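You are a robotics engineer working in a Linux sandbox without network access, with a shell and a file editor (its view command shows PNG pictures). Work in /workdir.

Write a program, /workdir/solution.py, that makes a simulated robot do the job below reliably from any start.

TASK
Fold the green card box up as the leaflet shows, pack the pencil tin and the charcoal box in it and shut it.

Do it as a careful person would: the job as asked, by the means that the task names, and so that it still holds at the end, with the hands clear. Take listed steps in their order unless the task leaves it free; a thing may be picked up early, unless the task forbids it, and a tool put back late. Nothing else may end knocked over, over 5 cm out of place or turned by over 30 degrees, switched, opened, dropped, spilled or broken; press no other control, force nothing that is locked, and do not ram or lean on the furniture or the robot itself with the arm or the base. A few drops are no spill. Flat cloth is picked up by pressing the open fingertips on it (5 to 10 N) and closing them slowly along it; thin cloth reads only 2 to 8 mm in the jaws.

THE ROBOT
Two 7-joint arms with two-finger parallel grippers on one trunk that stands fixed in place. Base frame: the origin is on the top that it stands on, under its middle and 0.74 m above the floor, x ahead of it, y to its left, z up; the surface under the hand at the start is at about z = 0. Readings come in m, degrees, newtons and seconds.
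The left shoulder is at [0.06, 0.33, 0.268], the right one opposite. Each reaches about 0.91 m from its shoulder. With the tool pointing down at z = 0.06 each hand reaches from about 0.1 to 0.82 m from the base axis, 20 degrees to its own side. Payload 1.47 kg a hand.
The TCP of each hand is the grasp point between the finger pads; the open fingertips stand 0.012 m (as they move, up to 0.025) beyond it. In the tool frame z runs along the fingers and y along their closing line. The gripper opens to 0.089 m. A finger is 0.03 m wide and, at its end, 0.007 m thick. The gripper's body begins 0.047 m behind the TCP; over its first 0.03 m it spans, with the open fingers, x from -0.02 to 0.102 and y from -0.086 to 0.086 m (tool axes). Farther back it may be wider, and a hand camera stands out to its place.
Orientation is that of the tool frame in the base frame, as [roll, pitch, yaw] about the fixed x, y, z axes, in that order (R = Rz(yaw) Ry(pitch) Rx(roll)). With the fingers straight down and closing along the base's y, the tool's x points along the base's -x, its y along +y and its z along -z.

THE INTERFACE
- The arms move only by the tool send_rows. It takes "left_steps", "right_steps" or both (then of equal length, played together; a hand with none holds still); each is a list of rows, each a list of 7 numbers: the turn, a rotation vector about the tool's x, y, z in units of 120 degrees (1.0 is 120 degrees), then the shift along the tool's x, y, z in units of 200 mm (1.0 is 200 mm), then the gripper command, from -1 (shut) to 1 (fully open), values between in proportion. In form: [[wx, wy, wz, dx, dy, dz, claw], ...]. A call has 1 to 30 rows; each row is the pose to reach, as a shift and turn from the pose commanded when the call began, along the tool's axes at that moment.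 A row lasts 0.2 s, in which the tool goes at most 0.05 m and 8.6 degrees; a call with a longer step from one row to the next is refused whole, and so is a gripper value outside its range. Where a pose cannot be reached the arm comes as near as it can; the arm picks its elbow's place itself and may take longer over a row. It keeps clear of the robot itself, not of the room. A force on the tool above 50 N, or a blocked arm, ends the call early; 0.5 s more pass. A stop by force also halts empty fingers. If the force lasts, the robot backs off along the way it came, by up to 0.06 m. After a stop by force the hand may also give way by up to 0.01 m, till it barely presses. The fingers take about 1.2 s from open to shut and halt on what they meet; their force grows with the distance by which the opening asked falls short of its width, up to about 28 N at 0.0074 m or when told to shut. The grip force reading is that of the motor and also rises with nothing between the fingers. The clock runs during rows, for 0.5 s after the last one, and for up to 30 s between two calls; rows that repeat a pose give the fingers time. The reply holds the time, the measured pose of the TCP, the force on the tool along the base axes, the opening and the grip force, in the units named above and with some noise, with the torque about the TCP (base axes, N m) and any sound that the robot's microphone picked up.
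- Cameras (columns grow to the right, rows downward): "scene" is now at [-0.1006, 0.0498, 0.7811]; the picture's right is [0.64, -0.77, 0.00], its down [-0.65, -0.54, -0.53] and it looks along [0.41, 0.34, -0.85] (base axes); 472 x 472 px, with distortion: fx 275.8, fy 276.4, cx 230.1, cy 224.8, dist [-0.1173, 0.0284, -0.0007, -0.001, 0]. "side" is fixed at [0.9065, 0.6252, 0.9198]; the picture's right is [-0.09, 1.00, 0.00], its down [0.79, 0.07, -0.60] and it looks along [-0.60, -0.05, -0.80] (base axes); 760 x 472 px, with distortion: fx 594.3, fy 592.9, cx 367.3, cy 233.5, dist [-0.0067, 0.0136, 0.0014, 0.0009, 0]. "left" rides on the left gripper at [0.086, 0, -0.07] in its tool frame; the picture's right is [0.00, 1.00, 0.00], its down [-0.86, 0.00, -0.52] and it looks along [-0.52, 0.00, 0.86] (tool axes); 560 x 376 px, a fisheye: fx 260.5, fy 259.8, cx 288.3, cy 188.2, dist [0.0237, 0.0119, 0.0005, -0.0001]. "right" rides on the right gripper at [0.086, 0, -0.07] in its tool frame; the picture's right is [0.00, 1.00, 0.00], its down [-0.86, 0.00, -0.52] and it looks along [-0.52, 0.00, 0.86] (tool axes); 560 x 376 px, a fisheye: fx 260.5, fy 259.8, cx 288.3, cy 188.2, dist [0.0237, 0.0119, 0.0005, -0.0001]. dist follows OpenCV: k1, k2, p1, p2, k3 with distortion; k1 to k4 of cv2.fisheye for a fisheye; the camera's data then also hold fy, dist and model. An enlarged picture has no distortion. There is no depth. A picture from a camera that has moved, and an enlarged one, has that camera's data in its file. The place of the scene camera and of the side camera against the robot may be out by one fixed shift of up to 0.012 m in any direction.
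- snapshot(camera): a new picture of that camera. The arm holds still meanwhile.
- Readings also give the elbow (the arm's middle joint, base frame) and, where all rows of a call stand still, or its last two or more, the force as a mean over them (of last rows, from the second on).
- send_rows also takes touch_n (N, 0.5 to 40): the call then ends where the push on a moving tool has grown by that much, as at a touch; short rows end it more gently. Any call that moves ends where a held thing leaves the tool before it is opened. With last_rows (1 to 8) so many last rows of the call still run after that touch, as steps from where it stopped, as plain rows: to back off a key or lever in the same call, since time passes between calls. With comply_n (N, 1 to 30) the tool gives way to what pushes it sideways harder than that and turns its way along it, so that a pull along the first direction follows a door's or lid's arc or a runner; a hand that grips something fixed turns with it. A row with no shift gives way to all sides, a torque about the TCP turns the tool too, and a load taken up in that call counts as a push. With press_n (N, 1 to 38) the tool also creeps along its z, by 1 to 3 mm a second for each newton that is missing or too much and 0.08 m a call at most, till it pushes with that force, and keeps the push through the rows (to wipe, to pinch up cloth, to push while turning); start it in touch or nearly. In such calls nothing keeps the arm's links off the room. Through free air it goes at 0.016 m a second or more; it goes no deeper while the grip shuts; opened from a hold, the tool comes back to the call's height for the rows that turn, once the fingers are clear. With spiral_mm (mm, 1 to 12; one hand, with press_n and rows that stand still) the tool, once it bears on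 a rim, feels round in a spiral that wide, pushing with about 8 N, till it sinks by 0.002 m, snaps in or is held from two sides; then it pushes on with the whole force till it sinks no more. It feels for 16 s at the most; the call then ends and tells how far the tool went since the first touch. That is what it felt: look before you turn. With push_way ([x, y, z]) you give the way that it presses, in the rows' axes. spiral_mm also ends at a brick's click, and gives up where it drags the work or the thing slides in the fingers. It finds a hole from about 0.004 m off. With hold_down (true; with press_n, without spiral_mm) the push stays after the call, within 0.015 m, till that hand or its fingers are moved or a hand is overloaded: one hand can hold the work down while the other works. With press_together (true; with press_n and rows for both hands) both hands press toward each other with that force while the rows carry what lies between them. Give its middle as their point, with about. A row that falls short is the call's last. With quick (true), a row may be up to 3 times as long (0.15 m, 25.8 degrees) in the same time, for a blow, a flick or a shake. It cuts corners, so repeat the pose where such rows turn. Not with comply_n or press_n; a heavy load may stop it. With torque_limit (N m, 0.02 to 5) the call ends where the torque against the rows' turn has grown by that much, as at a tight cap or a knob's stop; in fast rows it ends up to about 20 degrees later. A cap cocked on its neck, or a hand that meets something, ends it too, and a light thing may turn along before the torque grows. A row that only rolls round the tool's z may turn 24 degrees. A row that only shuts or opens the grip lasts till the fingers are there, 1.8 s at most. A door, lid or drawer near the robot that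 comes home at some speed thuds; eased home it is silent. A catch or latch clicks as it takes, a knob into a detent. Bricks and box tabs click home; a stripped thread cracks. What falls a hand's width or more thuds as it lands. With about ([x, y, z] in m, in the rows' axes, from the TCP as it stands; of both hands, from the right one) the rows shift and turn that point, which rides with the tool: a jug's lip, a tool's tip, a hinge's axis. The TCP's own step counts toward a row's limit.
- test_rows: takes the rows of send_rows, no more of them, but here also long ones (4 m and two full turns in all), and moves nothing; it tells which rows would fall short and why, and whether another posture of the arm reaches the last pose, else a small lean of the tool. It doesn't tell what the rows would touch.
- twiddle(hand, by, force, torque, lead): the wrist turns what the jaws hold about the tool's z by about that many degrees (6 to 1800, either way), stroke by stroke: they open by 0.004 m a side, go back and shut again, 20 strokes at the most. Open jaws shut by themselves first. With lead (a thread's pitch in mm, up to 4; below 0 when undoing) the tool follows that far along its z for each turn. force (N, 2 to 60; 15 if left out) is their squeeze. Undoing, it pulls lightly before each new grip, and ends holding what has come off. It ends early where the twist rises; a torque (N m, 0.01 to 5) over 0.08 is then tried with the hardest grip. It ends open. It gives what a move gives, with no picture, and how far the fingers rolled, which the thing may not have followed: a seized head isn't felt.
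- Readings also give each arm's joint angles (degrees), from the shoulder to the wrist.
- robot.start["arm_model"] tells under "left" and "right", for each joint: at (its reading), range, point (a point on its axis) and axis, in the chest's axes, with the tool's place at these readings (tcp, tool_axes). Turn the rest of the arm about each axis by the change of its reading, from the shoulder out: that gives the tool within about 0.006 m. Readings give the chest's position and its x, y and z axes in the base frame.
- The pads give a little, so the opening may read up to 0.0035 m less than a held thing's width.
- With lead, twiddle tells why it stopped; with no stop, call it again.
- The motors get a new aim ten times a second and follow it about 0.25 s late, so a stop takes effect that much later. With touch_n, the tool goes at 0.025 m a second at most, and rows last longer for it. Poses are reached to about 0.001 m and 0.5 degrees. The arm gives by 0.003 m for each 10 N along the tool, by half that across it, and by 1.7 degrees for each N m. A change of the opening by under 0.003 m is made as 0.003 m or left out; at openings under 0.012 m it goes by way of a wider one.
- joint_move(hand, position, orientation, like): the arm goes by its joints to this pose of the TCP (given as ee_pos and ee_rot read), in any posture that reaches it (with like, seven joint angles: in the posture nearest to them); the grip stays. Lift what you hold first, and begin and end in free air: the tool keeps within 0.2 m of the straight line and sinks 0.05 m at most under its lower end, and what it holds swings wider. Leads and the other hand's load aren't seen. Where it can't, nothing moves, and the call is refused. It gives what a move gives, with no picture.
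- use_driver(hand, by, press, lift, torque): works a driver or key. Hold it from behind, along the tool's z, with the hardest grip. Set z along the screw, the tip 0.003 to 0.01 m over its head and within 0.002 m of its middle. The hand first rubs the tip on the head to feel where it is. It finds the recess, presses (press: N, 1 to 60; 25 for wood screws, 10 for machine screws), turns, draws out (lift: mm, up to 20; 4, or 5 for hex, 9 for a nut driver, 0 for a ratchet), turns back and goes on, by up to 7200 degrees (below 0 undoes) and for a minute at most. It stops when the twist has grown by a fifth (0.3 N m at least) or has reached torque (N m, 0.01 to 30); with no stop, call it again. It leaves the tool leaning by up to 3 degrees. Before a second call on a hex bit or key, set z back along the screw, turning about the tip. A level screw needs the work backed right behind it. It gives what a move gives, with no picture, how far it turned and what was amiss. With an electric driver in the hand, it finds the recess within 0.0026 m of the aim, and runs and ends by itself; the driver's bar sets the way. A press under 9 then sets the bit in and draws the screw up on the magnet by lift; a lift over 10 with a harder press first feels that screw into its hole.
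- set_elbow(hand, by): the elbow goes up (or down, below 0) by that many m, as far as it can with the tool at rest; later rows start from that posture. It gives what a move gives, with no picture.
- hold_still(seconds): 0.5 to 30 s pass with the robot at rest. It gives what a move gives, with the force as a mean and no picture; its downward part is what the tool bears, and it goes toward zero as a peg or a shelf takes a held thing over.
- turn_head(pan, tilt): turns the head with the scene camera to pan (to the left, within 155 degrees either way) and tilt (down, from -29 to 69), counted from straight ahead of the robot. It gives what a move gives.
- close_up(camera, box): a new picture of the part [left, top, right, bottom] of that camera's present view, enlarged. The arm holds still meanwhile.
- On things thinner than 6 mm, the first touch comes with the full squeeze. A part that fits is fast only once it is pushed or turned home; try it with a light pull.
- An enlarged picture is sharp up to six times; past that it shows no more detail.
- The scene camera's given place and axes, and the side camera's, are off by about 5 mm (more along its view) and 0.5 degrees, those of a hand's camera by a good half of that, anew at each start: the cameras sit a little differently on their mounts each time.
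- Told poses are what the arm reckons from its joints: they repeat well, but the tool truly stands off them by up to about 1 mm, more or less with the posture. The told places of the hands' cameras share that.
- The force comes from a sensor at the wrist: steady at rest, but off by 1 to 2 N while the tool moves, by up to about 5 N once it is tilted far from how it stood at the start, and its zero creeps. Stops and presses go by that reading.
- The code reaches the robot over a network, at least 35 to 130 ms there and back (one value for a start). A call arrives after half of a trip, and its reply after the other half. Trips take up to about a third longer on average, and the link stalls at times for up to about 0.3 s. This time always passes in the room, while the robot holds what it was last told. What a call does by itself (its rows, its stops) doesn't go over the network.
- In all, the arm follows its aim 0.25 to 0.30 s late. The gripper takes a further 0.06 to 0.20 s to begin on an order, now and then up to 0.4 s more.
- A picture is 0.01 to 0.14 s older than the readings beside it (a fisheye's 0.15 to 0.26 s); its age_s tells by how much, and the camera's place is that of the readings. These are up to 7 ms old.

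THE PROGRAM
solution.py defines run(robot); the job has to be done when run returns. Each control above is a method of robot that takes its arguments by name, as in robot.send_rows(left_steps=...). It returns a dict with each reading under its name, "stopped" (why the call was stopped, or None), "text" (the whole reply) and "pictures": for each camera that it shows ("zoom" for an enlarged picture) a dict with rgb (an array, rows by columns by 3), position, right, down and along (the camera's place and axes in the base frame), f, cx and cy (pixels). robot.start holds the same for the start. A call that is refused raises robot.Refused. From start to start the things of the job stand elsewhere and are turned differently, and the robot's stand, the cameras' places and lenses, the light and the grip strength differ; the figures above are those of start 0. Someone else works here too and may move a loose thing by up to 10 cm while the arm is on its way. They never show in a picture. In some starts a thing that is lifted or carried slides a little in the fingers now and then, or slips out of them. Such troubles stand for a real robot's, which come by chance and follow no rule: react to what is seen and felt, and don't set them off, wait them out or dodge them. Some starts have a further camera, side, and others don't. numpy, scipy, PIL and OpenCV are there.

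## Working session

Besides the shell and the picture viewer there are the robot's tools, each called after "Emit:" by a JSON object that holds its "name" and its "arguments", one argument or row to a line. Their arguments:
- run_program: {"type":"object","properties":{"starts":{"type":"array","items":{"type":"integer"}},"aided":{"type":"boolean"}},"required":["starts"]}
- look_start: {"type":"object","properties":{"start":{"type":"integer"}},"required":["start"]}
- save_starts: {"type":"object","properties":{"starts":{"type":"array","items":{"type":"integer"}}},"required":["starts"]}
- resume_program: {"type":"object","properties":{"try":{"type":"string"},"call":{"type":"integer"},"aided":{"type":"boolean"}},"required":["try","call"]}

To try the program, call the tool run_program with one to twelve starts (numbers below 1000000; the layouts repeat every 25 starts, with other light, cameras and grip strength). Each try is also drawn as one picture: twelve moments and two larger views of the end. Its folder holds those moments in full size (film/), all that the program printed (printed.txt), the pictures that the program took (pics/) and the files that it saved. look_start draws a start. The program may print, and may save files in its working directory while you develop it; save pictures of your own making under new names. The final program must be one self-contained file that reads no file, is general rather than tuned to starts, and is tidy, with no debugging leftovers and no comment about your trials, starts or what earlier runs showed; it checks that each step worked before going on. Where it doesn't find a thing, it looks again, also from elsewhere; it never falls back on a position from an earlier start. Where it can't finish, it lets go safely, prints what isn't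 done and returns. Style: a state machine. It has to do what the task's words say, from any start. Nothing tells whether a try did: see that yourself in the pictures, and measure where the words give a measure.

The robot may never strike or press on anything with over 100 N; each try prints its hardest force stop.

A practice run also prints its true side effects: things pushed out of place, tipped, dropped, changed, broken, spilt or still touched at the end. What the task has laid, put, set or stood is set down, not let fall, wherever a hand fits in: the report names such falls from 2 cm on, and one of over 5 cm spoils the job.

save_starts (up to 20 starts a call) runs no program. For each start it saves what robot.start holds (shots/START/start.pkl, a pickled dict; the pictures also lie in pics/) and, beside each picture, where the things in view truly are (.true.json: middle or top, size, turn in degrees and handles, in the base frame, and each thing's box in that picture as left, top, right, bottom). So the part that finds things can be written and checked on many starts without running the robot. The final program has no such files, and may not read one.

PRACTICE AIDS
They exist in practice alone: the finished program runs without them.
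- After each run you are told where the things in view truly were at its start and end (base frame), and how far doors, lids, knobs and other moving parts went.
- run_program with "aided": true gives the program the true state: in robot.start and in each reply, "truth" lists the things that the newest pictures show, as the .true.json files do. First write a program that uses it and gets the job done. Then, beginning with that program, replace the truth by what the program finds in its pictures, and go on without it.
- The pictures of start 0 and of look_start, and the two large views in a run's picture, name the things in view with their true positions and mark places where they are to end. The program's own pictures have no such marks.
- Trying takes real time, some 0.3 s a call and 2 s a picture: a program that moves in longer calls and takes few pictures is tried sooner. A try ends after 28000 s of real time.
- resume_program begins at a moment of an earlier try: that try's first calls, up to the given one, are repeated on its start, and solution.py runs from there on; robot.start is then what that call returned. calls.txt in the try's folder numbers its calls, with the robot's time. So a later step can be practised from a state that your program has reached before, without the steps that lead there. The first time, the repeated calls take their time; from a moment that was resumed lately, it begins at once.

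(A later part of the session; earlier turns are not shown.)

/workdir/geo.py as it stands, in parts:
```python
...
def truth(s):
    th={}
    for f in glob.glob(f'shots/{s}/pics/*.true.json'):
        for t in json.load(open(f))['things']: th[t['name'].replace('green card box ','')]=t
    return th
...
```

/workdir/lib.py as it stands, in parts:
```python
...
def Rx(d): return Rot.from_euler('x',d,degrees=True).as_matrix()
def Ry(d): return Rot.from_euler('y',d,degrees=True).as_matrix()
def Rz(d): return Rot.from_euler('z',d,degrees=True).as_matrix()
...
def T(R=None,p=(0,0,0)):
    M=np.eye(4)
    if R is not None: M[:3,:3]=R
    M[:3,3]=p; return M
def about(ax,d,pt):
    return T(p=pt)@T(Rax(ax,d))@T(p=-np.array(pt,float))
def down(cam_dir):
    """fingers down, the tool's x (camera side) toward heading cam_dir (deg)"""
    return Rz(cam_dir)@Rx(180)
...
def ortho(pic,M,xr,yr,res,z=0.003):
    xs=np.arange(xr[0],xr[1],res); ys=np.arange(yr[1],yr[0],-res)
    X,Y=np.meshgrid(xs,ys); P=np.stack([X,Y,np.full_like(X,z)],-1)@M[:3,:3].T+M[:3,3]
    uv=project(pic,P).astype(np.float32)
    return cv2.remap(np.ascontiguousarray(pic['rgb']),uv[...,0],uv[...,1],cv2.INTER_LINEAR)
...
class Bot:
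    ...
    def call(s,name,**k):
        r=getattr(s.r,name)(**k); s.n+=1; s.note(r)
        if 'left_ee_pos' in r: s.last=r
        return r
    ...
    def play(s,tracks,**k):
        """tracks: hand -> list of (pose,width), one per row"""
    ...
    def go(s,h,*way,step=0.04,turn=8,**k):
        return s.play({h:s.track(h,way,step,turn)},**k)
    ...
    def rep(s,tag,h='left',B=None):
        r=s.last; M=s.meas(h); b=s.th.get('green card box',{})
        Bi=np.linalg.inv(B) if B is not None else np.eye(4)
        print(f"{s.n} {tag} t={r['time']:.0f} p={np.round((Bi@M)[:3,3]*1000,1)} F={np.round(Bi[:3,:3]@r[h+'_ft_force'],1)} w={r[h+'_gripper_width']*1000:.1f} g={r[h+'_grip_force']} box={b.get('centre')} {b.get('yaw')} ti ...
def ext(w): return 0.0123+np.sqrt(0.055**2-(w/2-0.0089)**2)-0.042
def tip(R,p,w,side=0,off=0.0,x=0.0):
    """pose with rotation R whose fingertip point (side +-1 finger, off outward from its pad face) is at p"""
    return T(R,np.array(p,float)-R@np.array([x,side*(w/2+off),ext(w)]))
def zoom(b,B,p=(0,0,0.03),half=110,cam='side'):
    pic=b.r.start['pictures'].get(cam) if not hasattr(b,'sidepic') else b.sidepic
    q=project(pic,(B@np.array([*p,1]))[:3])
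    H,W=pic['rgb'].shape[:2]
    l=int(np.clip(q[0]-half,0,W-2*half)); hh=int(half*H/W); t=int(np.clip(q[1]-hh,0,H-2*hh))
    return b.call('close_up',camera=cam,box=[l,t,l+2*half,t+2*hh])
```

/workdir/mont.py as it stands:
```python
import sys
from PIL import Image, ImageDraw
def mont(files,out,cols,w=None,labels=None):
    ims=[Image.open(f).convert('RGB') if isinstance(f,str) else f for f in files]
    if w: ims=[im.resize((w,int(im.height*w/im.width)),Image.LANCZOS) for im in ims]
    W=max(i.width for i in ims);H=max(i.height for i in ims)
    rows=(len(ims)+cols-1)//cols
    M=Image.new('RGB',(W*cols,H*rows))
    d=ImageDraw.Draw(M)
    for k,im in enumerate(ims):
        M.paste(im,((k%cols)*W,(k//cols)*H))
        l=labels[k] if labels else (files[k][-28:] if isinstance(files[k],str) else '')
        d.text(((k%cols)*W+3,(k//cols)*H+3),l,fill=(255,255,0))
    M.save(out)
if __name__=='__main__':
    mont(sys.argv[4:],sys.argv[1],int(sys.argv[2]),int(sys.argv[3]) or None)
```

Emit:
{"name": "run_program", "arguments": {
  "starts": [10],
  "aided": true
}}

```text
start 10: the program ran to its end; ended at 43 s after 44 calls; force stops 0; side effects: none; picture: runs/010_start10/film.png
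truly, at the start (base frame, m): green card box middle [0.368, 0.472, 0.002], turned 168.0 degrees; pencil tin middle [0.614, 0.692, 0.009], turned -17.0 degrees; green card box inside top [0.368, 0.47, 0.003], turned 168.0 degrees; charcoal box middle [0.121, 0.204, 0.009], turned -1.0 degrees; green card box lid flap middle [0.303, 0.175, 0.002], turned to 0.0 degrees (shut 90.0, open 0.0); green card box left lid wing middle [0.422, 0.244, 0.002], turned to 0.0 degrees (shut 90.0, open 0.0); green card box front wall middle [0.391, 0.575, 0.002], turned to -0.0 degrees (shut 90.0, open 0.0); green card box wall top middle [0.397, 0.603, 0.002], turned to -0.0 degrees (shut 90.0, open 0.0); green card box right front ear middle [0.282, 0.6, 0.002], turned to -0.0 degrees (shut 90.0, open 0.0); green card box right side middle [0.259, 0.495, 0.002], turned to 0.0 degrees (shut 90.0, open 0.0); green card box inner wall middle [0.402, 0.629, 0.002], turned to 0.0 degrees (shut 90.0, open 0.0); green card box left front ear middle [0.499, 0.553, 0.002], turned to -0.0 degrees (shut 90.0, open 0.0); green card box left side middle [0.477, 0.448, 0.002], turned to 0.0 degrees (shut 90.0, open 0.0); green card box lid middle [0.324, 0.269, 0.002], turned to 0.0 degrees (shut 90.0, open 0.0); green card box back wall middle [0.345, 0.368, 0.002], turned to -0.0 degrees (shut 90.0, open 0.0); green card box leaflet middle [0.694, 0.276, 0.133], turned -121.0 degrees
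truly, at the end (base frame, m): green card box middle [0.35, 0.476, 0.002], turned 169.0 degrees; pencil tin middle [0.614, 0.692, 0.009], turned -17.0 degrees; green card box inside top [0.35, 0.475, 0.003], turned 169.0 degrees; charcoal box middle [0.121, 0.204, 0.009], turned -1.0 degrees; green card box right side middle [0.241, 0.498, 0.002], turned to 0.1 degrees (shut 90.0, open 0.0); green card box front wall middle [0.371, 0.581, 0.002], turned to 0.0 degrees (shut 90.0, open 0.0); green card box back wall middle [0.33, 0.372, 0.002], turned to 0.0 degrees (shut 90.0, open 0.0); green card box left side middle [0.459, 0.455, 0.002], turned to 0.0 degrees (shut 90.0, open 0.0); green card box wall top middle [0.377, 0.608, 0.002], turned to -0.0 degrees (shut 90.0, open 0.0); green card box right front ear middle [0.262, 0.603, 0.002], turned to 0.0 degrees (shut 90.0, open 0.0); green card box right back ear middle [0.221, 0.394, 0.002], turned to 0.1 degrees (shut 90.0, open 0.0); green card box inner wall middle [0.382, 0.635, 0.002], turned to -0.0 degrees (shut 90.0, open 0.0); green card box left front ear middle [0.48, 0.56, 0.002], turned to 0.0 degrees (shut 90.0, open 0.0); green card box left back ear middle [0.439, 0.351, 0.002], turned to 0.0 degrees (shut 90.0, open 0.0); green card box lid middle [0.31, 0.273, 0.002], turned to -0.0 degrees (shut 90.0, open 0.0); green card box right lid wing middle [0.21, 0.29, 0.002], turned to 0.0 degrees (shut 90.0, open 0.0)
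truly, parts that move: green card box lid flap turns from 90 (shut) to 0 (open) degrees: 0 at the start, 0 to 0 on the way, 0 at the end; green card box left lid wing turns from 90 (shut) to 0 (open) degrees: 0 at the start, 0 to 0 on the way, 0 at the end; green card box front wall turns from 90 (shut) to 0 (open) degrees: -0 at the start, -0 to -0 on the way, 0 at the end; green card box wall top turns from 90 (shut) to 0 (open) degrees: -0 at the start, -0 to -0 on the way, -0 at the end; green card box right front ear turns from 90 (shut) to 0 (open) degrees: -0 at the start, -0 to -0 on the way, 0 at the end; green card box right side turns from 90 (shut) to 0 (open) degrees: 0 at the start, 0 to 0.1 on the way, 0.1 at the end; green card box inner wall turns from 90 (shut) to 0 (open) degrees: 0 at the start, 0 to 0 on the way, -0 at the end; green card box left front ear turns from 90 (shut) to 0 (open) degrees: -0 at the start, -0 to -0 on the way, 0 at the end
y25 -1.5:z=4.9,F=0.2/2.0,w=59.7 1.5:z=3.2,F=-1.0/3.6,w=60.4 4.5:z=0.4,F=-1.8/3.9,w=60.8 8:z=-4.0,F=-1.6/3.8,w=61.2 11:z=-5.6,F=-2.2/4.3,w=61.2
y10 open -1.5:z=4.5,F=-0.2/-0.2,w=87.6 1.5:z=3.0,F=-0.2/2.9,w=88.0 4.5:z=1.9,F=-1.8/5.3,w=89.1 8:z=-0.7,F=-2.2/9.1,w=89.7 11:z=-3.4,F=-3.4/8.1,w=88.7
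y25 open -1.5:z=4.9,F=0.1/1.5,w=88.0 1.5:z=3.5,F=-1.3/3.3,w=88.3 4.5:z=0.6,F=-1.1/3.4,w=88.7 8:z=-3.9,F=-1.4/3.4,w=88.7 11:z=-5.2,F=-2.1/5.9,w=88.3
y25 shut -1.5:z=4.7,F=1.1/1.3,w=0.0 1.5:z=4.0,F=2.7/7.9,w=0.0 4.5:z=3.5,F=4.7/14.3,w=0.0 8:z=3.2,F=7.3/23.6,w=0.0
flat -1.5:z=4.3,F=-0.1/0.2,w=60.0 1.5:z=2.8,F=0.6/4.6,w=60.4 4.5:z=2.6,F=0.9/11.1,w=61.2 8:z=2.4,F=2.8/19.9,w=61.9 11:z=1.8,F=4.0/27.3,w=63.3
x25 -1.5:z=4.7,F=-0.3/0.1,w=59.3 1.5:z=3.5,F=2.8/15.0,w=60.8 4.5:z=2.8,F=5.6/28.8,w=63.3
```

```bash
cd /workdir; R=$(ls -d runs/* | tail -1); python3 mont.py /tmp/a.png 4 450 $R/pics/*zoom.png
```

```text
(no output)
```

View /tmp/a.png

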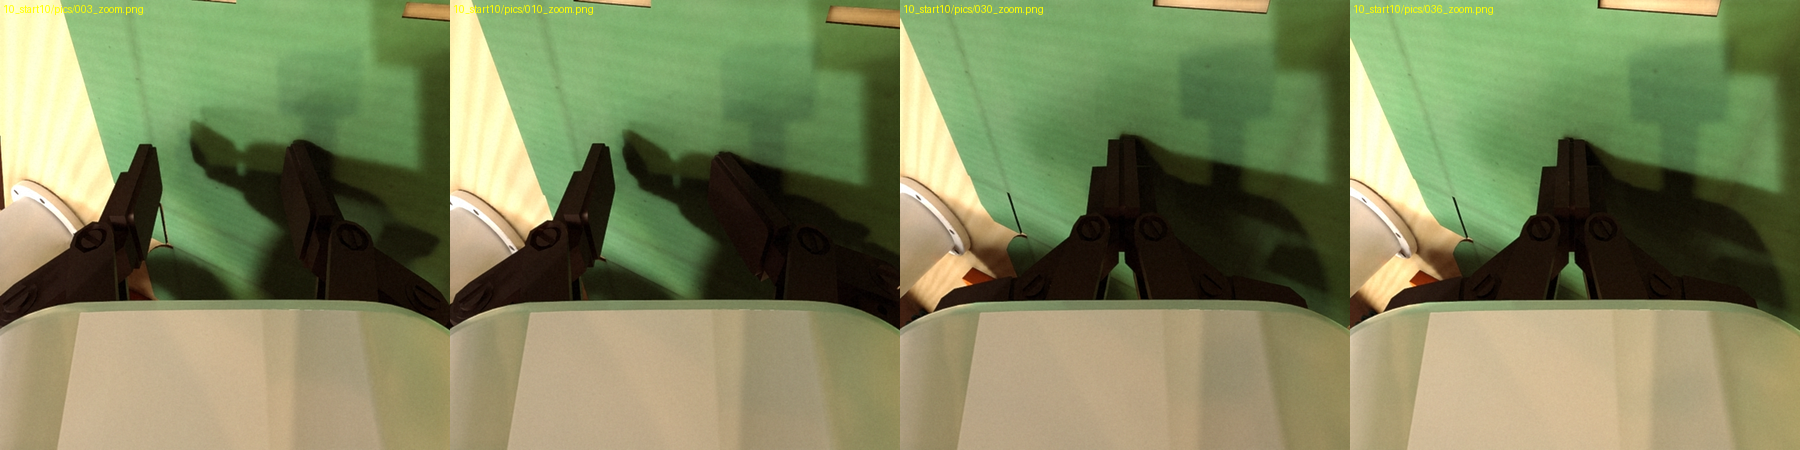

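```bash
cd /workdir
cat > solution.py <<'E'
import sys; sys.path.insert(0,'/workdir')
from lib import *
def run(robot):
    b=Bot(robot); h='left'
    R0=down(-90)
    sA=1 if (R0@[0,1,0])[0]<0 else -1
    def getB(): return T(Rz(167.7),[*b.th['green card box']['centre'][:2],0])
    def pose(phi,w,z=0.003,wc=None): return (B@tip(Ry(-phi)@R0,[xa,0,z],w,sA,0.004),w if wc is None else wc)
    def edge(th):
        return np.array([0.0865+0.0493*np.cos(np.radians(th))+0.0015*np.sin(np.radians(th)),0.0015+0.0493*np.sin(np.radians(th))])-[xa,0.003]
    z=-0.003
    for xa,PHI in ((0.048,16),(0.047,16),(0.045,16)):
        B=getB(); th0=b.th['right side']['now']
        if th0>14: break
        e=edge(th0); w=e[0]-0.004
        b.go(h,pose(-0.5,0.088,0.04),pose(-0.5,0.088,0.008))
        b.go(h,pose(-0.5,0.088,z),step=0.003); b.rep('press',h,B)
        tr=[pose(-0.5,w,z,w-0.007)]*2
        ths=np.arange(th0,120,0.5); E=np.array([edge(t) for t in ths])
        for phi in np.arange(2,PHI+1,2):
            c,s=np.cos(np.radians(phi)),np.sin(np.radians(phi))
            k=np.argmin(abs(-E[:,0]*s+E[:,1]*c-e[1])); w=E[k,0]*c+E[k,1]*s-0.004-0.002-phi*0.0001
            tr.append(pose(phi,w,z,w-0.005))
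        b.play({h:tr}); b.rep(f'th {ths[k]} phi {phi:.0f} w {w*1000:.0f}',h,B)
        b.go(h,pose(phi,0.088,0.01),pose(0,0.088,0.06));b.rep('up',h,B)
    B=getB(); th0=b.th['right side']['now']
    if th0<9: return
    def ft():
        b.call('hold_still',seconds=0.5); print('   ',B[:3,:3].T@b.last['left_torque'],B[:3,:3].T@b.last['left_ft_force'])
    R=Ry(50)@R0
    def pb(x,z,w=0.02,wc=None): return (B@tip(R,[x,0,z],w,-sA,0),w if wc is None else wc)
    b.go(h,pb(0.155,0.05),pb(0.15,0.0065)); b.rep('low',h,B)
    b.go(h,pb(0.1355-0.004-(th0-9)*0.0008,0.0065),step=0.005); b.rep('under',h,B)
    xx=0.1355-0.005-(th0-9)*0.0008
    b.go(h,pb(xx-0.003,0.015),step=0.005); b.rep('lift',h,B)
    b.go(h,pb(xx-0.007,0.025),step=0.005); b.rep('lift',h,B);zoom(b,B)
    def gp(th,r,w,wc=None): return (B@about([0,-1,0],th-90,[0.0865,0,0.0015])@tip(R0,[0.0865,0,0.0015+r],w),w if wc is None else wc)
    b.go(h,gp(40,0.038,0.003,0),None,None); b.rep('grasp',h,B); ft()
    b.go(h,*[gp(t,0.038,0.003,0) for t in (50,60,70,80)]); b.rep('fold',h,B); ft()
    b.go(h,gp(60,0.038,0.003,0),gp(60,0.038,0.03),gp(60,0.07,0.03));b.rep(f'free',h,B); ft()
    for TH in (100,115,130,145):
        B=getB(); th0=b.th['right side']['now']
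        if th0<40: return
        b.go(h,gp(th0,0.07,0.025),gp(th0,0.025,0.025),gp(th0,0.025,0.003,0),None,None); b.rep('grasp',h,B)
        b.go(h,*[gp(t,0.025,0.003,0) for t in np.linspace(th0,TH,8)[1:]]);b.rep(f'fold {TH}',h,B); ft()
        b.go(h,*[gp(t,0.025,0.003,0) for t in np.linspace(TH,TH-30,4)[1:]],gp(TH-30,0.025,0.03),None,gp(TH-30,0.07,0.03));b.rep(f'free',h,B); ft()
    b.call('hold_still',seconds=10);b.rep('wait',h,B)
    zoom(b,B)
E
```

```text
(no output)
```

Emit:
{"name": "run_program", "arguments": {
  "starts": [10],
  "aided": true
}}

```text
start 10: the program ran to its end; ended at 24 s after 13 calls; force stops 0; side effects: none; picture: runs/011_start10/film.png
truly, at the start (base frame, m): green card box middle [0.368, 0.472, 0.002], turned 168.0 degrees; pencil tin middle [0.614, 0.692, 0.009], turned -17.0 degrees; green card box inside top [0.368, 0.47, 0.003], turned 168.0 degrees; charcoal box middle [0.121, 0.204, 0.009], turned -1.0 degrees; green card box lid flap middle [0.303, 0.175, 0.002], turned to 0.0 degrees (shut 90.0, open 0.0); green card box left lid wing middle [0.422, 0.244, 0.002], turned to 0.0 degrees (shut 90.0, open 0.0); green card box front wall middle [0.391, 0.575, 0.002], turned to -0.0 degrees (shut 90.0, open 0.0); green card box wall top middle [0.397, 0.603, 0.002], turned to -0.0 degrees (shut 90.0, open 0.0); green card box right front ear middle [0.282, 0.6, 0.002], turned to -0.0 degrees (shut 90.0, open 0.0); green card box right side middle [0.259, 0.495, 0.002], turned to 0.0 degrees (shut 90.0, open 0.0); green card box inner wall middle [0.402, 0.629, 0.002], turned to 0.0 degrees (shut 90.0, open 0.0); green card box left front ear middle [0.499, 0.553, 0.002], turned to -0.0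 degrees (shut 90.0, open 0.0); green card box left side middle [0.477, 0.448, 0.002], turned to 0.0 degrees (shut 90.0, open 0.0); green card box lid middle [0.324, 0.269, 0.002], turned to 0.0 degrees (shut 90.0, open 0.0); green card box back wall middle [0.345, 0.368, 0.002], turned to -0.0 degrees (shut 90.0, open 0.0); green card box leaflet middle [0.694, 0.276, 0.133], turned -121.0 degrees
truly, at the end (base frame, m): green card box middle [0.375, 0.473, 0.002], turned 168.0 degrees; pencil tin middle [0.614, 0.692, 0.009], turned -17.0 degrees; green card box inside top [0.375, 0.472, 0.003], turned 168.0 degrees; charcoal box middle [0.121, 0.204, 0.009], turned -1.0 degrees; green card box right side middle [0.266, 0.496, 0.004], turned to 5.0 degrees (shut 90.0, open 0.0); green card box right back ear middle [0.245, 0.393, 0.004], turned to 0.2 degrees (shut 90.0, open 0.0); green card box right front ear middle [0.289, 0.601, 0.004], turned to 0.1 degrees (shut 90.0, open 0.0); green card box back wall middle [0.353, 0.369, 0.002], turned to 0.0 degrees (shut 90.0, open 0.0); green card box front wall middle [0.397, 0.577, 0.002], turned to 0.3 degrees (shut 90.0, open 0.0); green card box wall top middle [0.403, 0.605, 0.002], turned to -0.0 degrees (shut 90.0, open 0.0); green card box inner wall middle [0.409, 0.631, 0.002], turned to -0.0 degrees (shut 90.0, open 0.0); green card box left side middle [0.484, 0.45, 0.002], turned to 0.2 degrees (shut 90.0, open 0.0); green card box right lid wing middle [0.233, 0.288, 0.002], turned to 0.0 degrees (shut 90.0, open 0.0); green card box lid middle [0.332, 0.271, 0.002], turned to -0.0 degrees (shut 90.0, open 0.0); green card box left back ear middle [0.462, 0.347, 0.002], turned to 0.4 degrees (shut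 90.0, open 0.0); green card box left front ear middle [0.506, 0.555, 0.002], turned to 0.3 degrees (shut 90.0, open 0.0)
truly, parts that move: green card box lid flap turns from 90 (shut) to 0 (open) degrees: 0 at the start, 0 to 0 on the way, 0 at the end; green card box left lid wing turns from 90 (shut) to 0 (open) degrees: 0 at the start, 0 to 0 on the way, 0 at the end; green card box front wall turns from 90 (shut) to 0 (open) degrees: -0 at the start, -0 to 0.3 on the way, 0.3 at the end; green card box wall top turns from 90 (shut) to 0 (open) degrees: -0 at the start, -0 to -0 on the way, -0 at the end; green card box right front ear turns from 90 (shut) to 0 (open) degrees: -0 at the start, -0 to 0.1 on the way, 0.1 at the end; green card box right side turns from 90 (shut) to 0 (open) degrees: 0 at the start, 0 to 5 on the way, 5 at the end; green card box inner wall turns from 90 (shut) to 0 (open) degrees: 0 at the start, 0 to 0 on the way, -0 at the end; green card box left front ear turns from 90 (shut) to 0 (open) degrees: -0 at the start, -0 to 0.3 on the way, 0.3 at the end
3 press t=6 p=[94.3 -1.2 13.2] F=[-1.   1.4  8.6] w=89.7 g=1.3 box=[0.368, 0.472, 0.002] 168.0 tilt=0 |  
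4 th 28.5 phi 16 w 78 t=8 p=[83.3 -1.6 26.3] F=[ 0.6 -0.2  1.5] w=73.5 g=0.0 box=[0.369, 0.472, 0.002] 168.0 tilt=0 |  stopped in row 9 (left hand): the held thing left the tool; the commanded pose is now the measured one
5 up t=10 p=[96.5  0.3 71.8] F=[-0.   0.2  0. ] w=88.0 g=0.1 box=[0.37, 0.471, 0.002] 168.0 tilt=0 |  
7 press t=12 p=[93.4 -1.  12.9] F=[ 0.   3.1 11.9] w=89.7 g=4.7 box=[0.37, 0.472, 0.002] 168.0 tilt=0 |  
8 th 29.1 phi 16 w 79 t=15 p=[84.1 -1.9 25. ] F=[0.2 0.7 1.8] w=75.6 g=0.0 box=[0.373, 0.473, 0.002] 168.0 tilt=0 |  stopped in row 9 (left hand): the held thing left the tool; the commanded pose is now the measured one
9 up t=16 p=[94.7 -0.4 71.9] F=[-0.6  0.3  0. ] w=87.6 g=0.2 box=[0.373, 0.473, 0.002] 168.0 tilt=0 |  
11 press t=19 p=[91.6 -1.1 13.2] F=[-1.1  1.7 10.1] w=89.1 g=3.5 box=[0.373, 0.474, 0.002] 168.0 tilt=0 |  
12 th 29.6 phi 16 w 81 t=22 p=[81.  -1.7 26.1] F=[1.  0.3 2. ] w=75.2 g=0.0 box=[0.375, 0.473, 0.002] 168.0 tilt=0 | RS=5 stopped in row 10 (left hand): the held thing left the tool; the commanded pose is now the measured one
13 up t=24 p=[92.9 -0.  71.8] F=[0.  0.  0.2] w=88.3 g=0.0 box=[0.375, 0.473, 0.002] 168.0 tilt=0 | RS=5
```

```bash
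cd /workdir; python3 - <<'E'
s=open('solution.py').read()
a=s.index("    z=-0.003"); c=s.index("    B=getB(); th0=b.th['right side']['now']\n    if th0<9")
s=s[:a]+'''    z=-0.005
    for xa,PHI in ((0.05,16),(0.049,16),(0.047,16)):
        B=getB(); th0=b.th['right side']['now']
        if th0>12: break
        e=edge(th0); w=e[0]-0.004
        b.go(h,pose(-0.5,0.088,0.04),pose(-0.5,0.088,0.008))
        b.go(h,pose(-0.5,0.088,z),step=0.003); b.rep('press',h,B)
        b.play({h:[pose(-0.5,w,z,w-0.007)]*3}); b.rep('sq',h,B)
        ths=np.arange(th0,120,0.5); E=np.array([edge(t) for t in ths])
        for phi in np.arange(4,PHI+1,4):
            c,s=np.cos(np.radians(phi)),np.sin(np.radians(phi))
            k=np.argmin(abs(-E[:,0]*s+E[:,1]*c-e[1])); w=E[k,0]*c+E[k,1]*s-0.004
            r=b.play({h:[pose(phi,w,z,w-0.008)]*2}); b.rep(f'th {ths[k]} phi {phi:.0f} w {w*1000:.0f}',h,B)
            if r['stopped']: break
        b.go(h,pose(phi,0.088,0.01),pose(0,0.088,0.06));b.rep('up',h,B)
'''+s[c:]
open('solution.py','w').write(s)
E
```

```text
(no output)
```

Emit:
{"name": "run_program", "arguments": {
  "starts": [10],
  "aided": true
}}

```text
start 10: the program ran to its end; ended at 28 s after 20 calls; force stops 2, the hardest at 50 N; side effects: none; picture: runs/012_start10/film.png
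truly, at the start (base frame, m): green card box middle [0.368, 0.472, 0.002], turned 168.0 degrees; pencil tin middle [0.614, 0.692, 0.009], turned -17.0 degrees; green card box inside top [0.368, 0.47, 0.003], turned 168.0 degrees; charcoal box middle [0.121, 0.204, 0.009], turned -1.0 degrees; green card box lid flap middle [0.303, 0.175, 0.002], turned to 0.0 degrees (shut 90.0, open 0.0); green card box left lid wing middle [0.422, 0.244, 0.002], turned to 0.0 degrees (shut 90.0, open 0.0); green card box front wall middle [0.391, 0.575, 0.002], turned to -0.0 degrees (shut 90.0, open 0.0); green card box wall top middle [0.397, 0.603, 0.002], turned to -0.0 degrees (shut 90.0, open 0.0); green card box right front ear middle [0.282, 0.6, 0.002], turned to -0.0 degrees (shut 90.0, open 0.0); green card box right side middle [0.259, 0.495, 0.002], turned to 0.0 degrees (shut 90.0, open 0.0); green card box inner wall middle [0.402, 0.629, 0.002], turned to 0.0 degrees (shut 90.0, open 0.0); green card box left front ear middle [0.499, 0.553, 0.002], turned to -0.0 degrees (shut 90.0, open 0.0); green card box left side middle [0.477, 0.448, 0.002], turned to 0.0 degrees (shut 90.0, open 0.0); green card box lid middle [0.324, 0.269, 0.002], turned to 0.0 degrees (shut 90.0, open 0.0); green card box back wall middle [0.345, 0.368, 0.002], turned to -0.0 degrees (shut 90.0, open 0.0); green card box leaflet middle [0.694, 0.276, 0.133], turned -121.0 degrees
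truly, at the end (base frame, m): green card box middle [0.382, 0.471, 0.002], turned 168.0 degrees; pencil tin middle [0.614, 0.692, 0.009], turned -17.0 degrees; green card box inside top [0.381, 0.469, 0.003], turned 168.0 degrees; charcoal box middle [0.121, 0.204, 0.009], turned -1.0 degrees; green card box right side middle [0.273, 0.494, 0.003], turned to 4.3 degrees (shut 90.0, open 0.0); green card box right back ear middle [0.251, 0.391, 0.004], turned to 0.4 degrees (shut 90.0, open 0.0); green card box right front ear middle [0.296, 0.599, 0.003], turned to 0.2 degrees (shut 90.0, open 0.0); green card box back wall middle [0.359, 0.367, 0.002], turned to -0.0 degrees (shut 90.0, open 0.0); green card box front wall middle [0.404, 0.575, 0.002], turned to 0.3 degrees (shut 90.0, open 0.0); green card box wall top middle [0.41, 0.602, 0.002], turned to -0.1 degrees (shut 90.0, open 0.0); green card box inner wall middle [0.416, 0.629, 0.002], turned to -0.0 degrees (shut 90.0, open 0.0); green card box left side middle [0.49, 0.447, 0.002], turned to 0.2 degrees (shut 90.0, open 0.0); green card box right lid wing middle [0.238, 0.286, 0.002], turned to 0.0 degrees (shut 90.0, open 0.0); green card box lid middle [0.338, 0.268, 0.002], turned to 0.0 degrees (shut 90.0, open 0.0); green card box left back ear middle [0.468, 0.344, 0.002], turned to 0.5 degrees (shut 90.0, open 0.0); green card box left front ear middle [0.513, 0.552, 0.002], turned to 0.3 degrees (shut 90.0, open 0.0)
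truly, parts that move: green card box lid flap turns from 90 (shut) to 0 (open) degrees: 0 at the start, 0 to 0 on the way, 0 at the end; green card box left lid wing turns from 90 (shut) to 0 (open) degrees: 0 at the start, 0 to 0 on the way, 0 at the end; green card box front wall turns from 90 (shut) to 0 (open) degrees: -0 at the start, -0 to 0.5 on the way, 0.3 at the end; green card box wall top turns from 90 (shut) to 0 (open) degrees: -0 at the start, -0.1 to -0 on the way, -0.1 at the end; green card box right front ear turns from 90 (shut) to 0 (open) degrees: -0 at the start, -0 to 0.2 on the way, 0.2 at the end; green card box right side turns from 90 (shut) to 0 (open) degrees: 0 at the start, 0 to 14.4 on the way, 4.3 at the end; green card box inner wall turns from 90 (shut) to 0 (open) degrees: 0 at the start, 0 to 0 on the way, -0 at the end; green card box left front ear turns from 90 (shut) to 0 (open) degrees: -0 at the start, -0 to 0.4 on the way, 0.3 at the end
3 press t=6 p=[95.9 -1.1 13.1] F=[-1.   5.8 16.5] w=89.7 g=1.4 box=[0.368, 0.472, 0.002] 168.0 tilt=0 |  
4 sq t=8 p=[94.6 -1.2 19.4] F=[1.6 1.5 4.6] w=72.8 g=1.7 box=[0.372, 0.47, 0.002] 167.0 tilt=0 |  stopped in row 3 (left hand): the force on the tool passed its limit at 50 N (the readings are from after the stop); the commanded pose is now the measured one
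5 th 7.0 phi 4 w 82 t=9 p=[90.9 -1.6 18.4] F=[ 0.4  4.9 17.7] w=78.5 g=15.6 box=[0.373, 0.471, 0.002] 167.0 tilt=0 | RS=4 
6 th 14.0 phi 8 w 81 t=10 p=[90.9 -1.8 19. ] F=[ 2.4  0.8 10.8] w=77.1 g=11.0 box=[0.373, 0.471, 0.002] 167.0 tilt=0 | RS=7 
7 th 21.0 phi 12 w 81 t=11 p=[90.  -0.7 18.4] F=[0.7 0.2 1.7] w=73.5 g=0.6 box=[0.376, 0.47, 0.002] 167.0 tilt=0 |  stopped in row 2 (left hand): the held thing left the tool; the commanded pose is now the measured one
8 up t=12 p=[98.6 -0.  72.8] F=[-0.1 -0.   0.4] w=88.3 g=0.1 box=[0.376, 0.47, 0.002] 167.0 tilt=0 |  
10 press t=15 p=[95.6 -0.6 12.9] F=[ 1.3  5.4 17.1] w=89.7 g=3.8 box=[0.376, 0.47, 0.002] 167.0 tilt=0 |  
11 sq t=17 p=[94.7 -1.6 16.9] F=[ 6.7  2.  19.4] w=80.4 g=15.6 box=[0.377, 0.471, 0.002] 167.0 tilt=0 | RS=1 
12 th 7.600000000000001 phi 4 w 83 t=18 p=[92.8 -1.6 19.5] F=[-0.2  1.1  2.2] w=73.9 g=1.6 box=[0.382, 0.469, 0.002] 167.0 tilt=0 | RS=1 stopped in row 2 (left hand): the force on the tool passed its limit at 50 N (the readings are from after the stop); the commanded pose is now the measured one
13 up t=19 p=[97.2 -0.1 70.9] F=[-0.4  0.2  0. ] w=88.0 g=0.1 box=[0.382, 0.469, 0.002] 167.0 tilt=0 | RS=1 
15 press t=22 p=[93.6 -1.2 12.9] F=[ 0.1  5.1 18.3] w=90.1 g=4.3 box=[0.382, 0.47, 0.002] 167.0 tilt=0 | RS=1 
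16 sq t=23 p=[94.6 -1.9 15.4] F=[11.   3.2 25.6] w=84.0 g=23.6 box=[0.381, 0.471, 0.002] 167.0 tilt=0 | RS=1 
17 th 8.1 phi 4 w 85 t=24 p=[91.5 -2.2 18.4] F=[ 6.   1.5 21.5] w=82.8 g=20.1 box=[0.384, 0.471, 0.002] 167.0 tilt=0 | RS=8 
18 th 15.6 phi 8 w 84 t=26 p=[89.4 -2.  21.4] F=[ 5.2  1.3 19.5] w=82.5 g=18.2 box=[0.384, 0.471, 0.002] 167.0 tilt=0 | RS=14 
19 th 22.6 phi 12 w 83 t=27 p=[87.  -1.2 19.9] F=[-1.9 -0.1  5.2] w=73.9 g=2.1 box=[0.382, 0.471, 0.002] 168.0 tilt=0 | RS=4 stopped in row 2 (left hand): the held thing left the tool; the commanded pose is now the measured one
20 up t=28 p=[94.8  0.4 71.9] F=[0.1 0.3 0. ] w=88.0 g=0.0 box=[0.382, 0.471, 0.002] 168.0 tilt=0 | RS=4
```

```bash
cd /workdir
cat > /tmp/o.py <<'E'
import sys; sys.path.insert(0,'/workdir')
from lib import *; import geo, pickle, mont
from PIL import Image
ims=[];L=[]
for s in [0,1,2,4,5,6,7,8,9,10,11,12,13,14,15,16,17,18,19,20,21,22,24,28]:
    d=pickle.load(open(f'shots/{s}/start.pkl','rb')); th=geo.truth(s)
    M=T(Rz(-90)); res=0.0055   # image up = +x, image left = +y
    o=ortho(d['pictures']['scene'],M,(-1.0,0.7),(-0.4,1.0),res,0); o2=ortho(d['pictures']['side'],M,(-1.0,0.7),(-0.4,1.0),res,0)
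    bad=(o.sum(-1)==0)|((o.min(-1)>150)&(o.max(-1).astype(int)-o.min(-1)<45)&(o2.sum(-1)>0)); o[bad]=o2[bad]
    px=lambda p:(int((1.0-p[1])/res),int((1.0-p[0])/res))
    for y in (0.33,-0.33): cv2.circle(o,px((0.06,y)),int(0.063/res),(255,0,0),1)
    cv2.circle(o,px((0.06,-0.33)),int(0.71/res),(0,255,255),1); cv2.circle(o,px((0.06,0.33)),int(0.71/res),(0,255,255),1)
    def poly(c,a,pts,col): cv2.polylines(o,[np.array([px(c+Rz(a)[:2,:2]@p) for p in np.array(pts)])],True,col,1)
    t=th['leaflet']; poly(np.array(t['centre'][:2]),t['yaw'],[(-.21,-.097),(.21,-.097),(.21,.097),(-.21,.097)],(255,0,255))
    t=th['green card box']; poly(np.array(t['centre'][:2]),t['yaw'],[(-.136,-.137),(-.08,-.187),(.08,-.187),(.136,-.137),(.136,.26),(.07,.324),(-.07,.324),(-.136,.26)],(0,255,0))
    ims.append(Image.fromarray(o));L.append(str(s))
mont.mont(ims,'/tmp/a.png',6,None,L)
E
python3 /tmp/o.py
```

```text
(no output)
```

View /tmp/a.png

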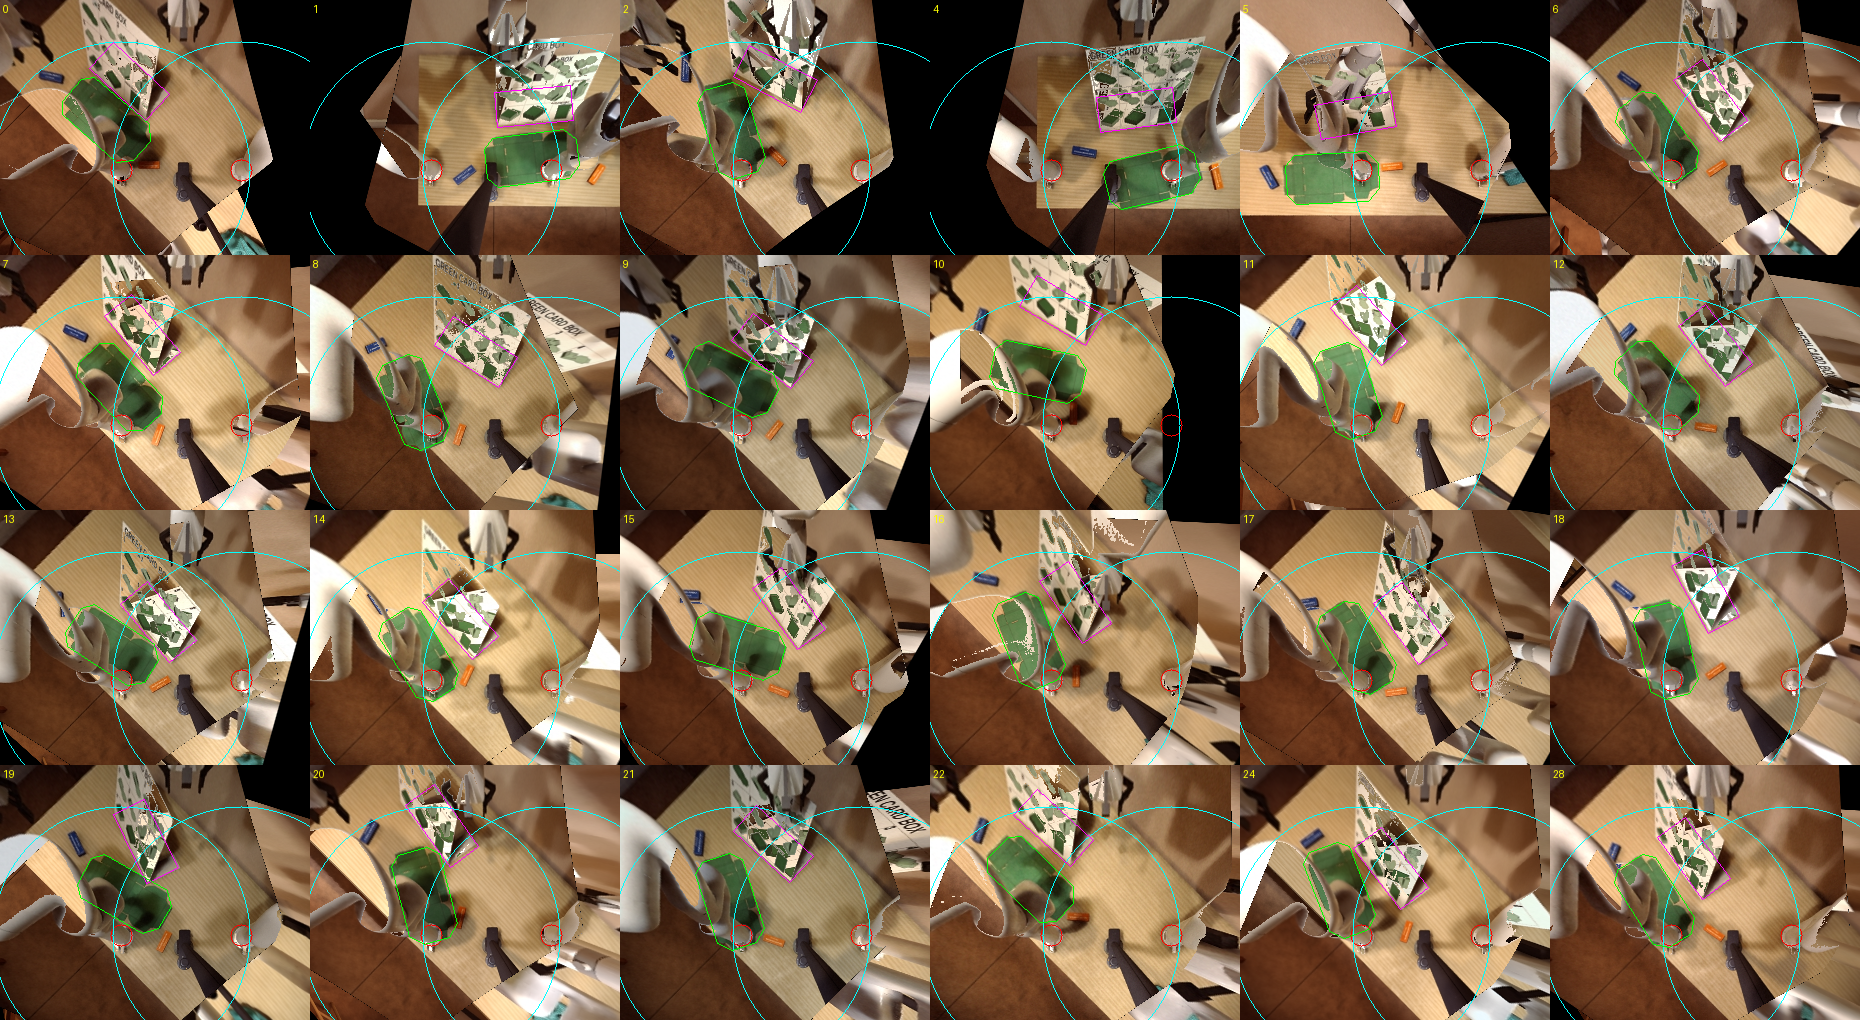

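```bash
cd /workdir; cat > solution.py <<'E'
import sys; sys.path.insert(0,'/workdir')
from lib import *
def run(robot):
    b=Bot(robot); h='left'
    B=T(Rz(167.7),[0.368,0.472,0]); G=T(Rz(180),[0.37,0.13,0])
    w=0.07; R=down(-90)
    b.go(h,(B@tip(R,[0,0.05,0.05],w),w),B@tip(R,[0,0.05,0.008],w))
    b.go(h,B@tip(R,[0,0.05,-0.001],w),step=0.003); b.rep('press',h,B)
    b.go('right',T(down(180),[0.35,-0.25,0.25]))
    b.go(h,G@tip(R,[0,0.05,-0.001],w),step=0.015,turn=3); b.rep('slid',h,G)
    b.go(h,G@tip(R,[-0.12,-0.03,0.12],w)); b.rep('up',h,G)
    def getB(): return T(Rz(b.th['green card box']['yaw']),[*b.th['green card box']['centre'][:2],0])
    B=getB()
    RH=Ry(15)@Rx(-20)@down(0)
    b.go('right',(B@tip(RH,[0.04,0.05,0.1],0),0),B@tip(RH,[0.04,0.05,0.012],0)); b.rep('hold?','right',B)
    b.go('right',B@tip(RH,[0.04,0.05,0.003],0),step=0.003); b.rep('hold','right',B)
    R0=down(-90); sB=1 if (R0@[0,1,0])[0]<0 else -1
    w=0.04; R=Ry(-8)@R0
    def pb(x,z,R=R): return (B@tip(R,[x,0,z],w,sB,0),w)
    b.go(h,pb(-0.145,0.05),pb(-0.145,0.008))
    b.go(h,pb(-0.145,-0.003),step=0.002,touch_n=1.5); b.rep('table',h,B)
    z0=(np.linalg.inv(B)@b.cmd[h]@[0,sB*w/2,ext(w),1])[2]; print(z0)
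    b.go(h,pb(-0.145,z0+0.0003),pb(-0.1335,z0+0.0003),step=0.003); b.rep('edge',h,B)
    for th in (5,10,20,30,45):
        b.go(h,pb(-0.0865-0.047*np.cos(np.radians(th)),z0+0.049*np.sin(np.radians(th))),step=0.004); b.rep(f'lift {th}',h,B)
    zoom(b,B,half=160)
    if b.th['left side']['now']<25: return
    def ft():
        b.call('hold_still',seconds=0.5); print('   ',B[:3,:3].T@b.last['left_torque'],B[:3,:3].T@b.last['left_ft_force'])
    # push the outer face with the finger tip
    w=0.0
    b.go(h,pb(-0.16,0.04),pb(-0.16,0.1)); b.rep('free',h,B); ft()
    R=Ry(-30)@R0
    def face(th,r=0.035,o=0.0015):
        t=np.radians(th); return (B@tip(R,[-0.0865-r*np.cos(t)-o*np.sin(t),0,0.0015+r*np.sin(t)-o*np.cos(t)],0,-sB,0.006),0)
    th0=b.th['left side']['now']
    b.go(h,(B@tip(R,[-0.17,0,0.05],0),0),(B@tip(R,[-0.165,0,0.008],0),0),(B@tip(R,[-0.137,0,0.008],0),0),step=0.02); b.rep('under',h,B)
    for TH in (45,60,90,110,130):
        b.go(h,*[face(t) for t in np.arange(th0+10,TH+1,5)],face(TH)); b.rep(f'push {TH}',h,B); ft()
        b.go(h,*[face(t) for t in np.arange(TH,max(TH-60,20),-10)]); b.rep(f'back',h,B); th0=b.th['left side']['now']-10
    zoom(b,B,half=160)
E
```

```text
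(no output)
```

Emit:
{"name": "run_program", "arguments": {
  "starts": [10],
  "aided": true
}}

```text
start 10: the program ran to its end; ended at 34 s after 22 calls; force stops 1, the hardest at 50 N; side effects: kit box is still touched; picture: runs/013_start10/film.png
truly, at the start (base frame, m): green card box middle [0.368, 0.472, 0.002], turned 168.0 degrees; pencil tin middle [0.614, 0.692, 0.009], turned -17.0 degrees; green card box inside top [0.368, 0.47, 0.003], turned 168.0 degrees; charcoal box middle [0.121, 0.204, 0.009], turned -1.0 degrees; green card box lid flap middle [0.303, 0.175, 0.002], turned to 0.0 degrees (shut 90.0, open 0.0); green card box left lid wing middle [0.422, 0.244, 0.002], turned to 0.0 degrees (shut 90.0, open 0.0); green card box front wall middle [0.391, 0.575, 0.002], turned to -0.0 degrees (shut 90.0, open 0.0); green card box wall top middle [0.397, 0.603, 0.002], turned to -0.0 degrees (shut 90.0, open 0.0); green card box right front ear middle [0.282, 0.6, 0.002], turned to -0.0 degrees (shut 90.0, open 0.0); green card box right side middle [0.259, 0.495, 0.002], turned to 0.0 degrees (shut 90.0, open 0.0); green card box inner wall middle [0.402, 0.629, 0.002], turned to 0.0 degrees (shut 90.0, open 0.0); green card box left front ear middle [0.499, 0.553, 0.002], turned to -0.0 degrees (shut 90.0, open 0.0); green card box left side middle [0.477, 0.448, 0.002], turned to 0.0 degrees (shut 90.0, open 0.0); green card box lid middle [0.324, 0.269, 0.002], turned to 0.0 degrees (shut 90.0, open 0.0); green card box back wall middle [0.345, 0.368, 0.002], turned to -0.0 degrees (shut 90.0, open 0.0); green card box leaflet middle [0.694, 0.276, 0.133], turned -121.0 degrees
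truly, at the end (base frame, m): green card box middle [0.368, 0.427, 0.002], turned 170.0 degrees; pencil tin middle [0.614, 0.692, 0.009], turned -17.0 degrees; green card box inside top [0.368, 0.425, 0.003], turned 170.0 degrees; charcoal box middle [0.121, 0.204, 0.009], turned -1.0 degrees; green card box left side middle [0.477, 0.407, 0.002], turned to 1.3 degrees (shut 90.0, open 0.0); green card box back wall middle [0.349, 0.322, 0.002], turned to 0.0 degrees (shut 90.0, open 0.0); green card box right back ear middle [0.24, 0.342, 0.002], turned to 0.4 degrees (shut 90.0, open 0.0); green card box right side middle [0.258, 0.446, 0.002], turned to 0.7 degrees (shut 90.0, open 0.0); green card box left back ear middle [0.459, 0.303, 0.002], turned to 0.4 degrees (shut 90.0, open 0.0); green card box left front ear middle [0.496, 0.513, 0.002], turned to -0.1 degrees (shut 90.0, open 0.0); green card box lid middle [0.332, 0.223, 0.002], turned to -0.0 degrees (shut 90.0, open 0.0); green card box front wall middle [0.387, 0.531, 0.002], turned to -0.0 degrees (shut 90.0, open 0.0); green card box right lid wing middle [0.232, 0.237, 0.002], turned to 0.0 degrees (shut 90.0, open 0.0); green card box wall top middle [0.391, 0.559, 0.002], turned to 0.0 degrees (shut 90.0, open 0.0); green card box right front ear middle [0.277, 0.552, 0.002], turned to -0.0 degrees (shut 90.0, open 0.0); green card box inner wall middle [0.396, 0.586, 0.002], turned to 0.0 degrees (shut 90.0, open 0.0)
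truly, parts that move: green card box lid flap turns from 90 (shut) to 0 (open) degrees: 0 at the start, 0 to 0 on the way, 0 at the end; green card box left lid wing turns from 90 (shut) to 0 (open) degrees: 0 at the start, 0 to 0.1 on the way, 0 at the end; green card box front wall turns from 90 (shut) to 0 (open) degrees: -0 at the start, -0 to -0 on the way, -0 at the end; green card box wall top turns from 90 (shut) to 0 (open) degrees: -0 at the start, -0 to -0 on the way, 0 at the end; green card box right front ear turns from 90 (shut) to 0 (open) degrees: -0 at the start, -0 to -0 on the way, -0 at the end; green card box right side turns from 90 (shut) to 0 (open) degrees: 0 at the start, 0 to 0.7 on the way, 0.7 at the end; green card box inner wall turns from 90 (shut) to 0 (open) degrees: 0 at the start, 0 to 0 on the way, 0 at the end; green card box left front ear turns from 90 (shut) to 0 (open) degrees: -0 at the start, -0.1 to -0 on the way, -0.1 at the end
3 press t=6 p=[-0.5 49.7 21. ] F=[ 2.   2.4 10.9] w=71.6 g=4.1 box=[0.368, 0.472, 0.002] 168.0 tilt=0 |  
6 slid t=10 p=[   8.2 -232.2   21.6] F=[0.6 1.  2.4] w=69.9 g=0.2 box=[0.369, 0.425, 0.002] 170.0 tilt=0 |  stopped in row 6 (left hand): the force on the tool passed its limit at 50 N (the readings are from after the stop); the commanded pose is now the measured one
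7 up t=12 p=[-119.4  -29.1  138.6] F=[-0.2  0.5  0. ] w=69.9 g=0.1 box=[0.369, 0.425, 0.002] 170.0 tilt=0 |  
11 hold? t=20 p=[45.7 58.9 34.1] F=[ 0.   0.3 -0.3] w=0.0 g=20.2 box=[0.369, 0.425, 0.002] 170.0 tilt=0 |  
12 hold t=21 p=[45.1 58.  29.5] F=[0.6 2.5 5.1] w=0.0 g=20.5 box=[0.369, 0.426, 0.002] 170.0 tilt=0 |  
15 table t=26 p=[-129.2    0.4   27.5] F=[0.4 0.4 0.7] w=39.5 g=0.0 box=[0.369, 0.426, 0.002] 170.0 tilt=0 |  stopped in row 6 (left hand): the force on the tool changed by as much as was asked; the commanded pose now lies on the row's line, as far along as the tool got
0.0008122542964929015
16 edge t=28 p=[-117.2   -0.3   27.7] F=[-1.6 -0.2 -0.3] w=40.1 g=1.0 box=[0.368, 0.427, 0.002] 170.0 tilt=0 | LS=1 
17 lift 5 t=29 p=[-117.    -0.    31.9] F=[-1.5 -0.3 -0.7] w=39.5 g=0.1 box=[0.368, 0.427, 0.003] 170.0 tilt=1 | LS=2 RS=1 
18 lift 10 t=30 p=[-116.5    0.3   36.1] F=[-0.5  0.3 -0.1] w=39.5 g=0.0 box=[0.368, 0.427, 0.002] 170.0 tilt=0 | LS=1 RS=1 
19 lift 20 t=31 p=[-113.5    0.2   43.6] F=[-0.2 -0.2  0.3] w=39.5 g=0.0 box=[0.368, 0.427, 0.002] 170.0 tilt=0 | LS=1 RS=1 
20 lift 30 t=32 p=[-110.7    0.8   51.7] F=[-0.1  0.3  0.2] w=39.5 g=0.2 box=[0.368, 0.427, 0.002] 170.0 tilt=0 | LS=1 RS=1 
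21 lift 45 t=34 p=[-103.6   -0.1   62.4] F=[-0.   0.2  0.3] w=39.5 g=0.2 box=[0.368, 0.427, 0.002] 170.0 tilt=0 | LS=1 RS=1
```

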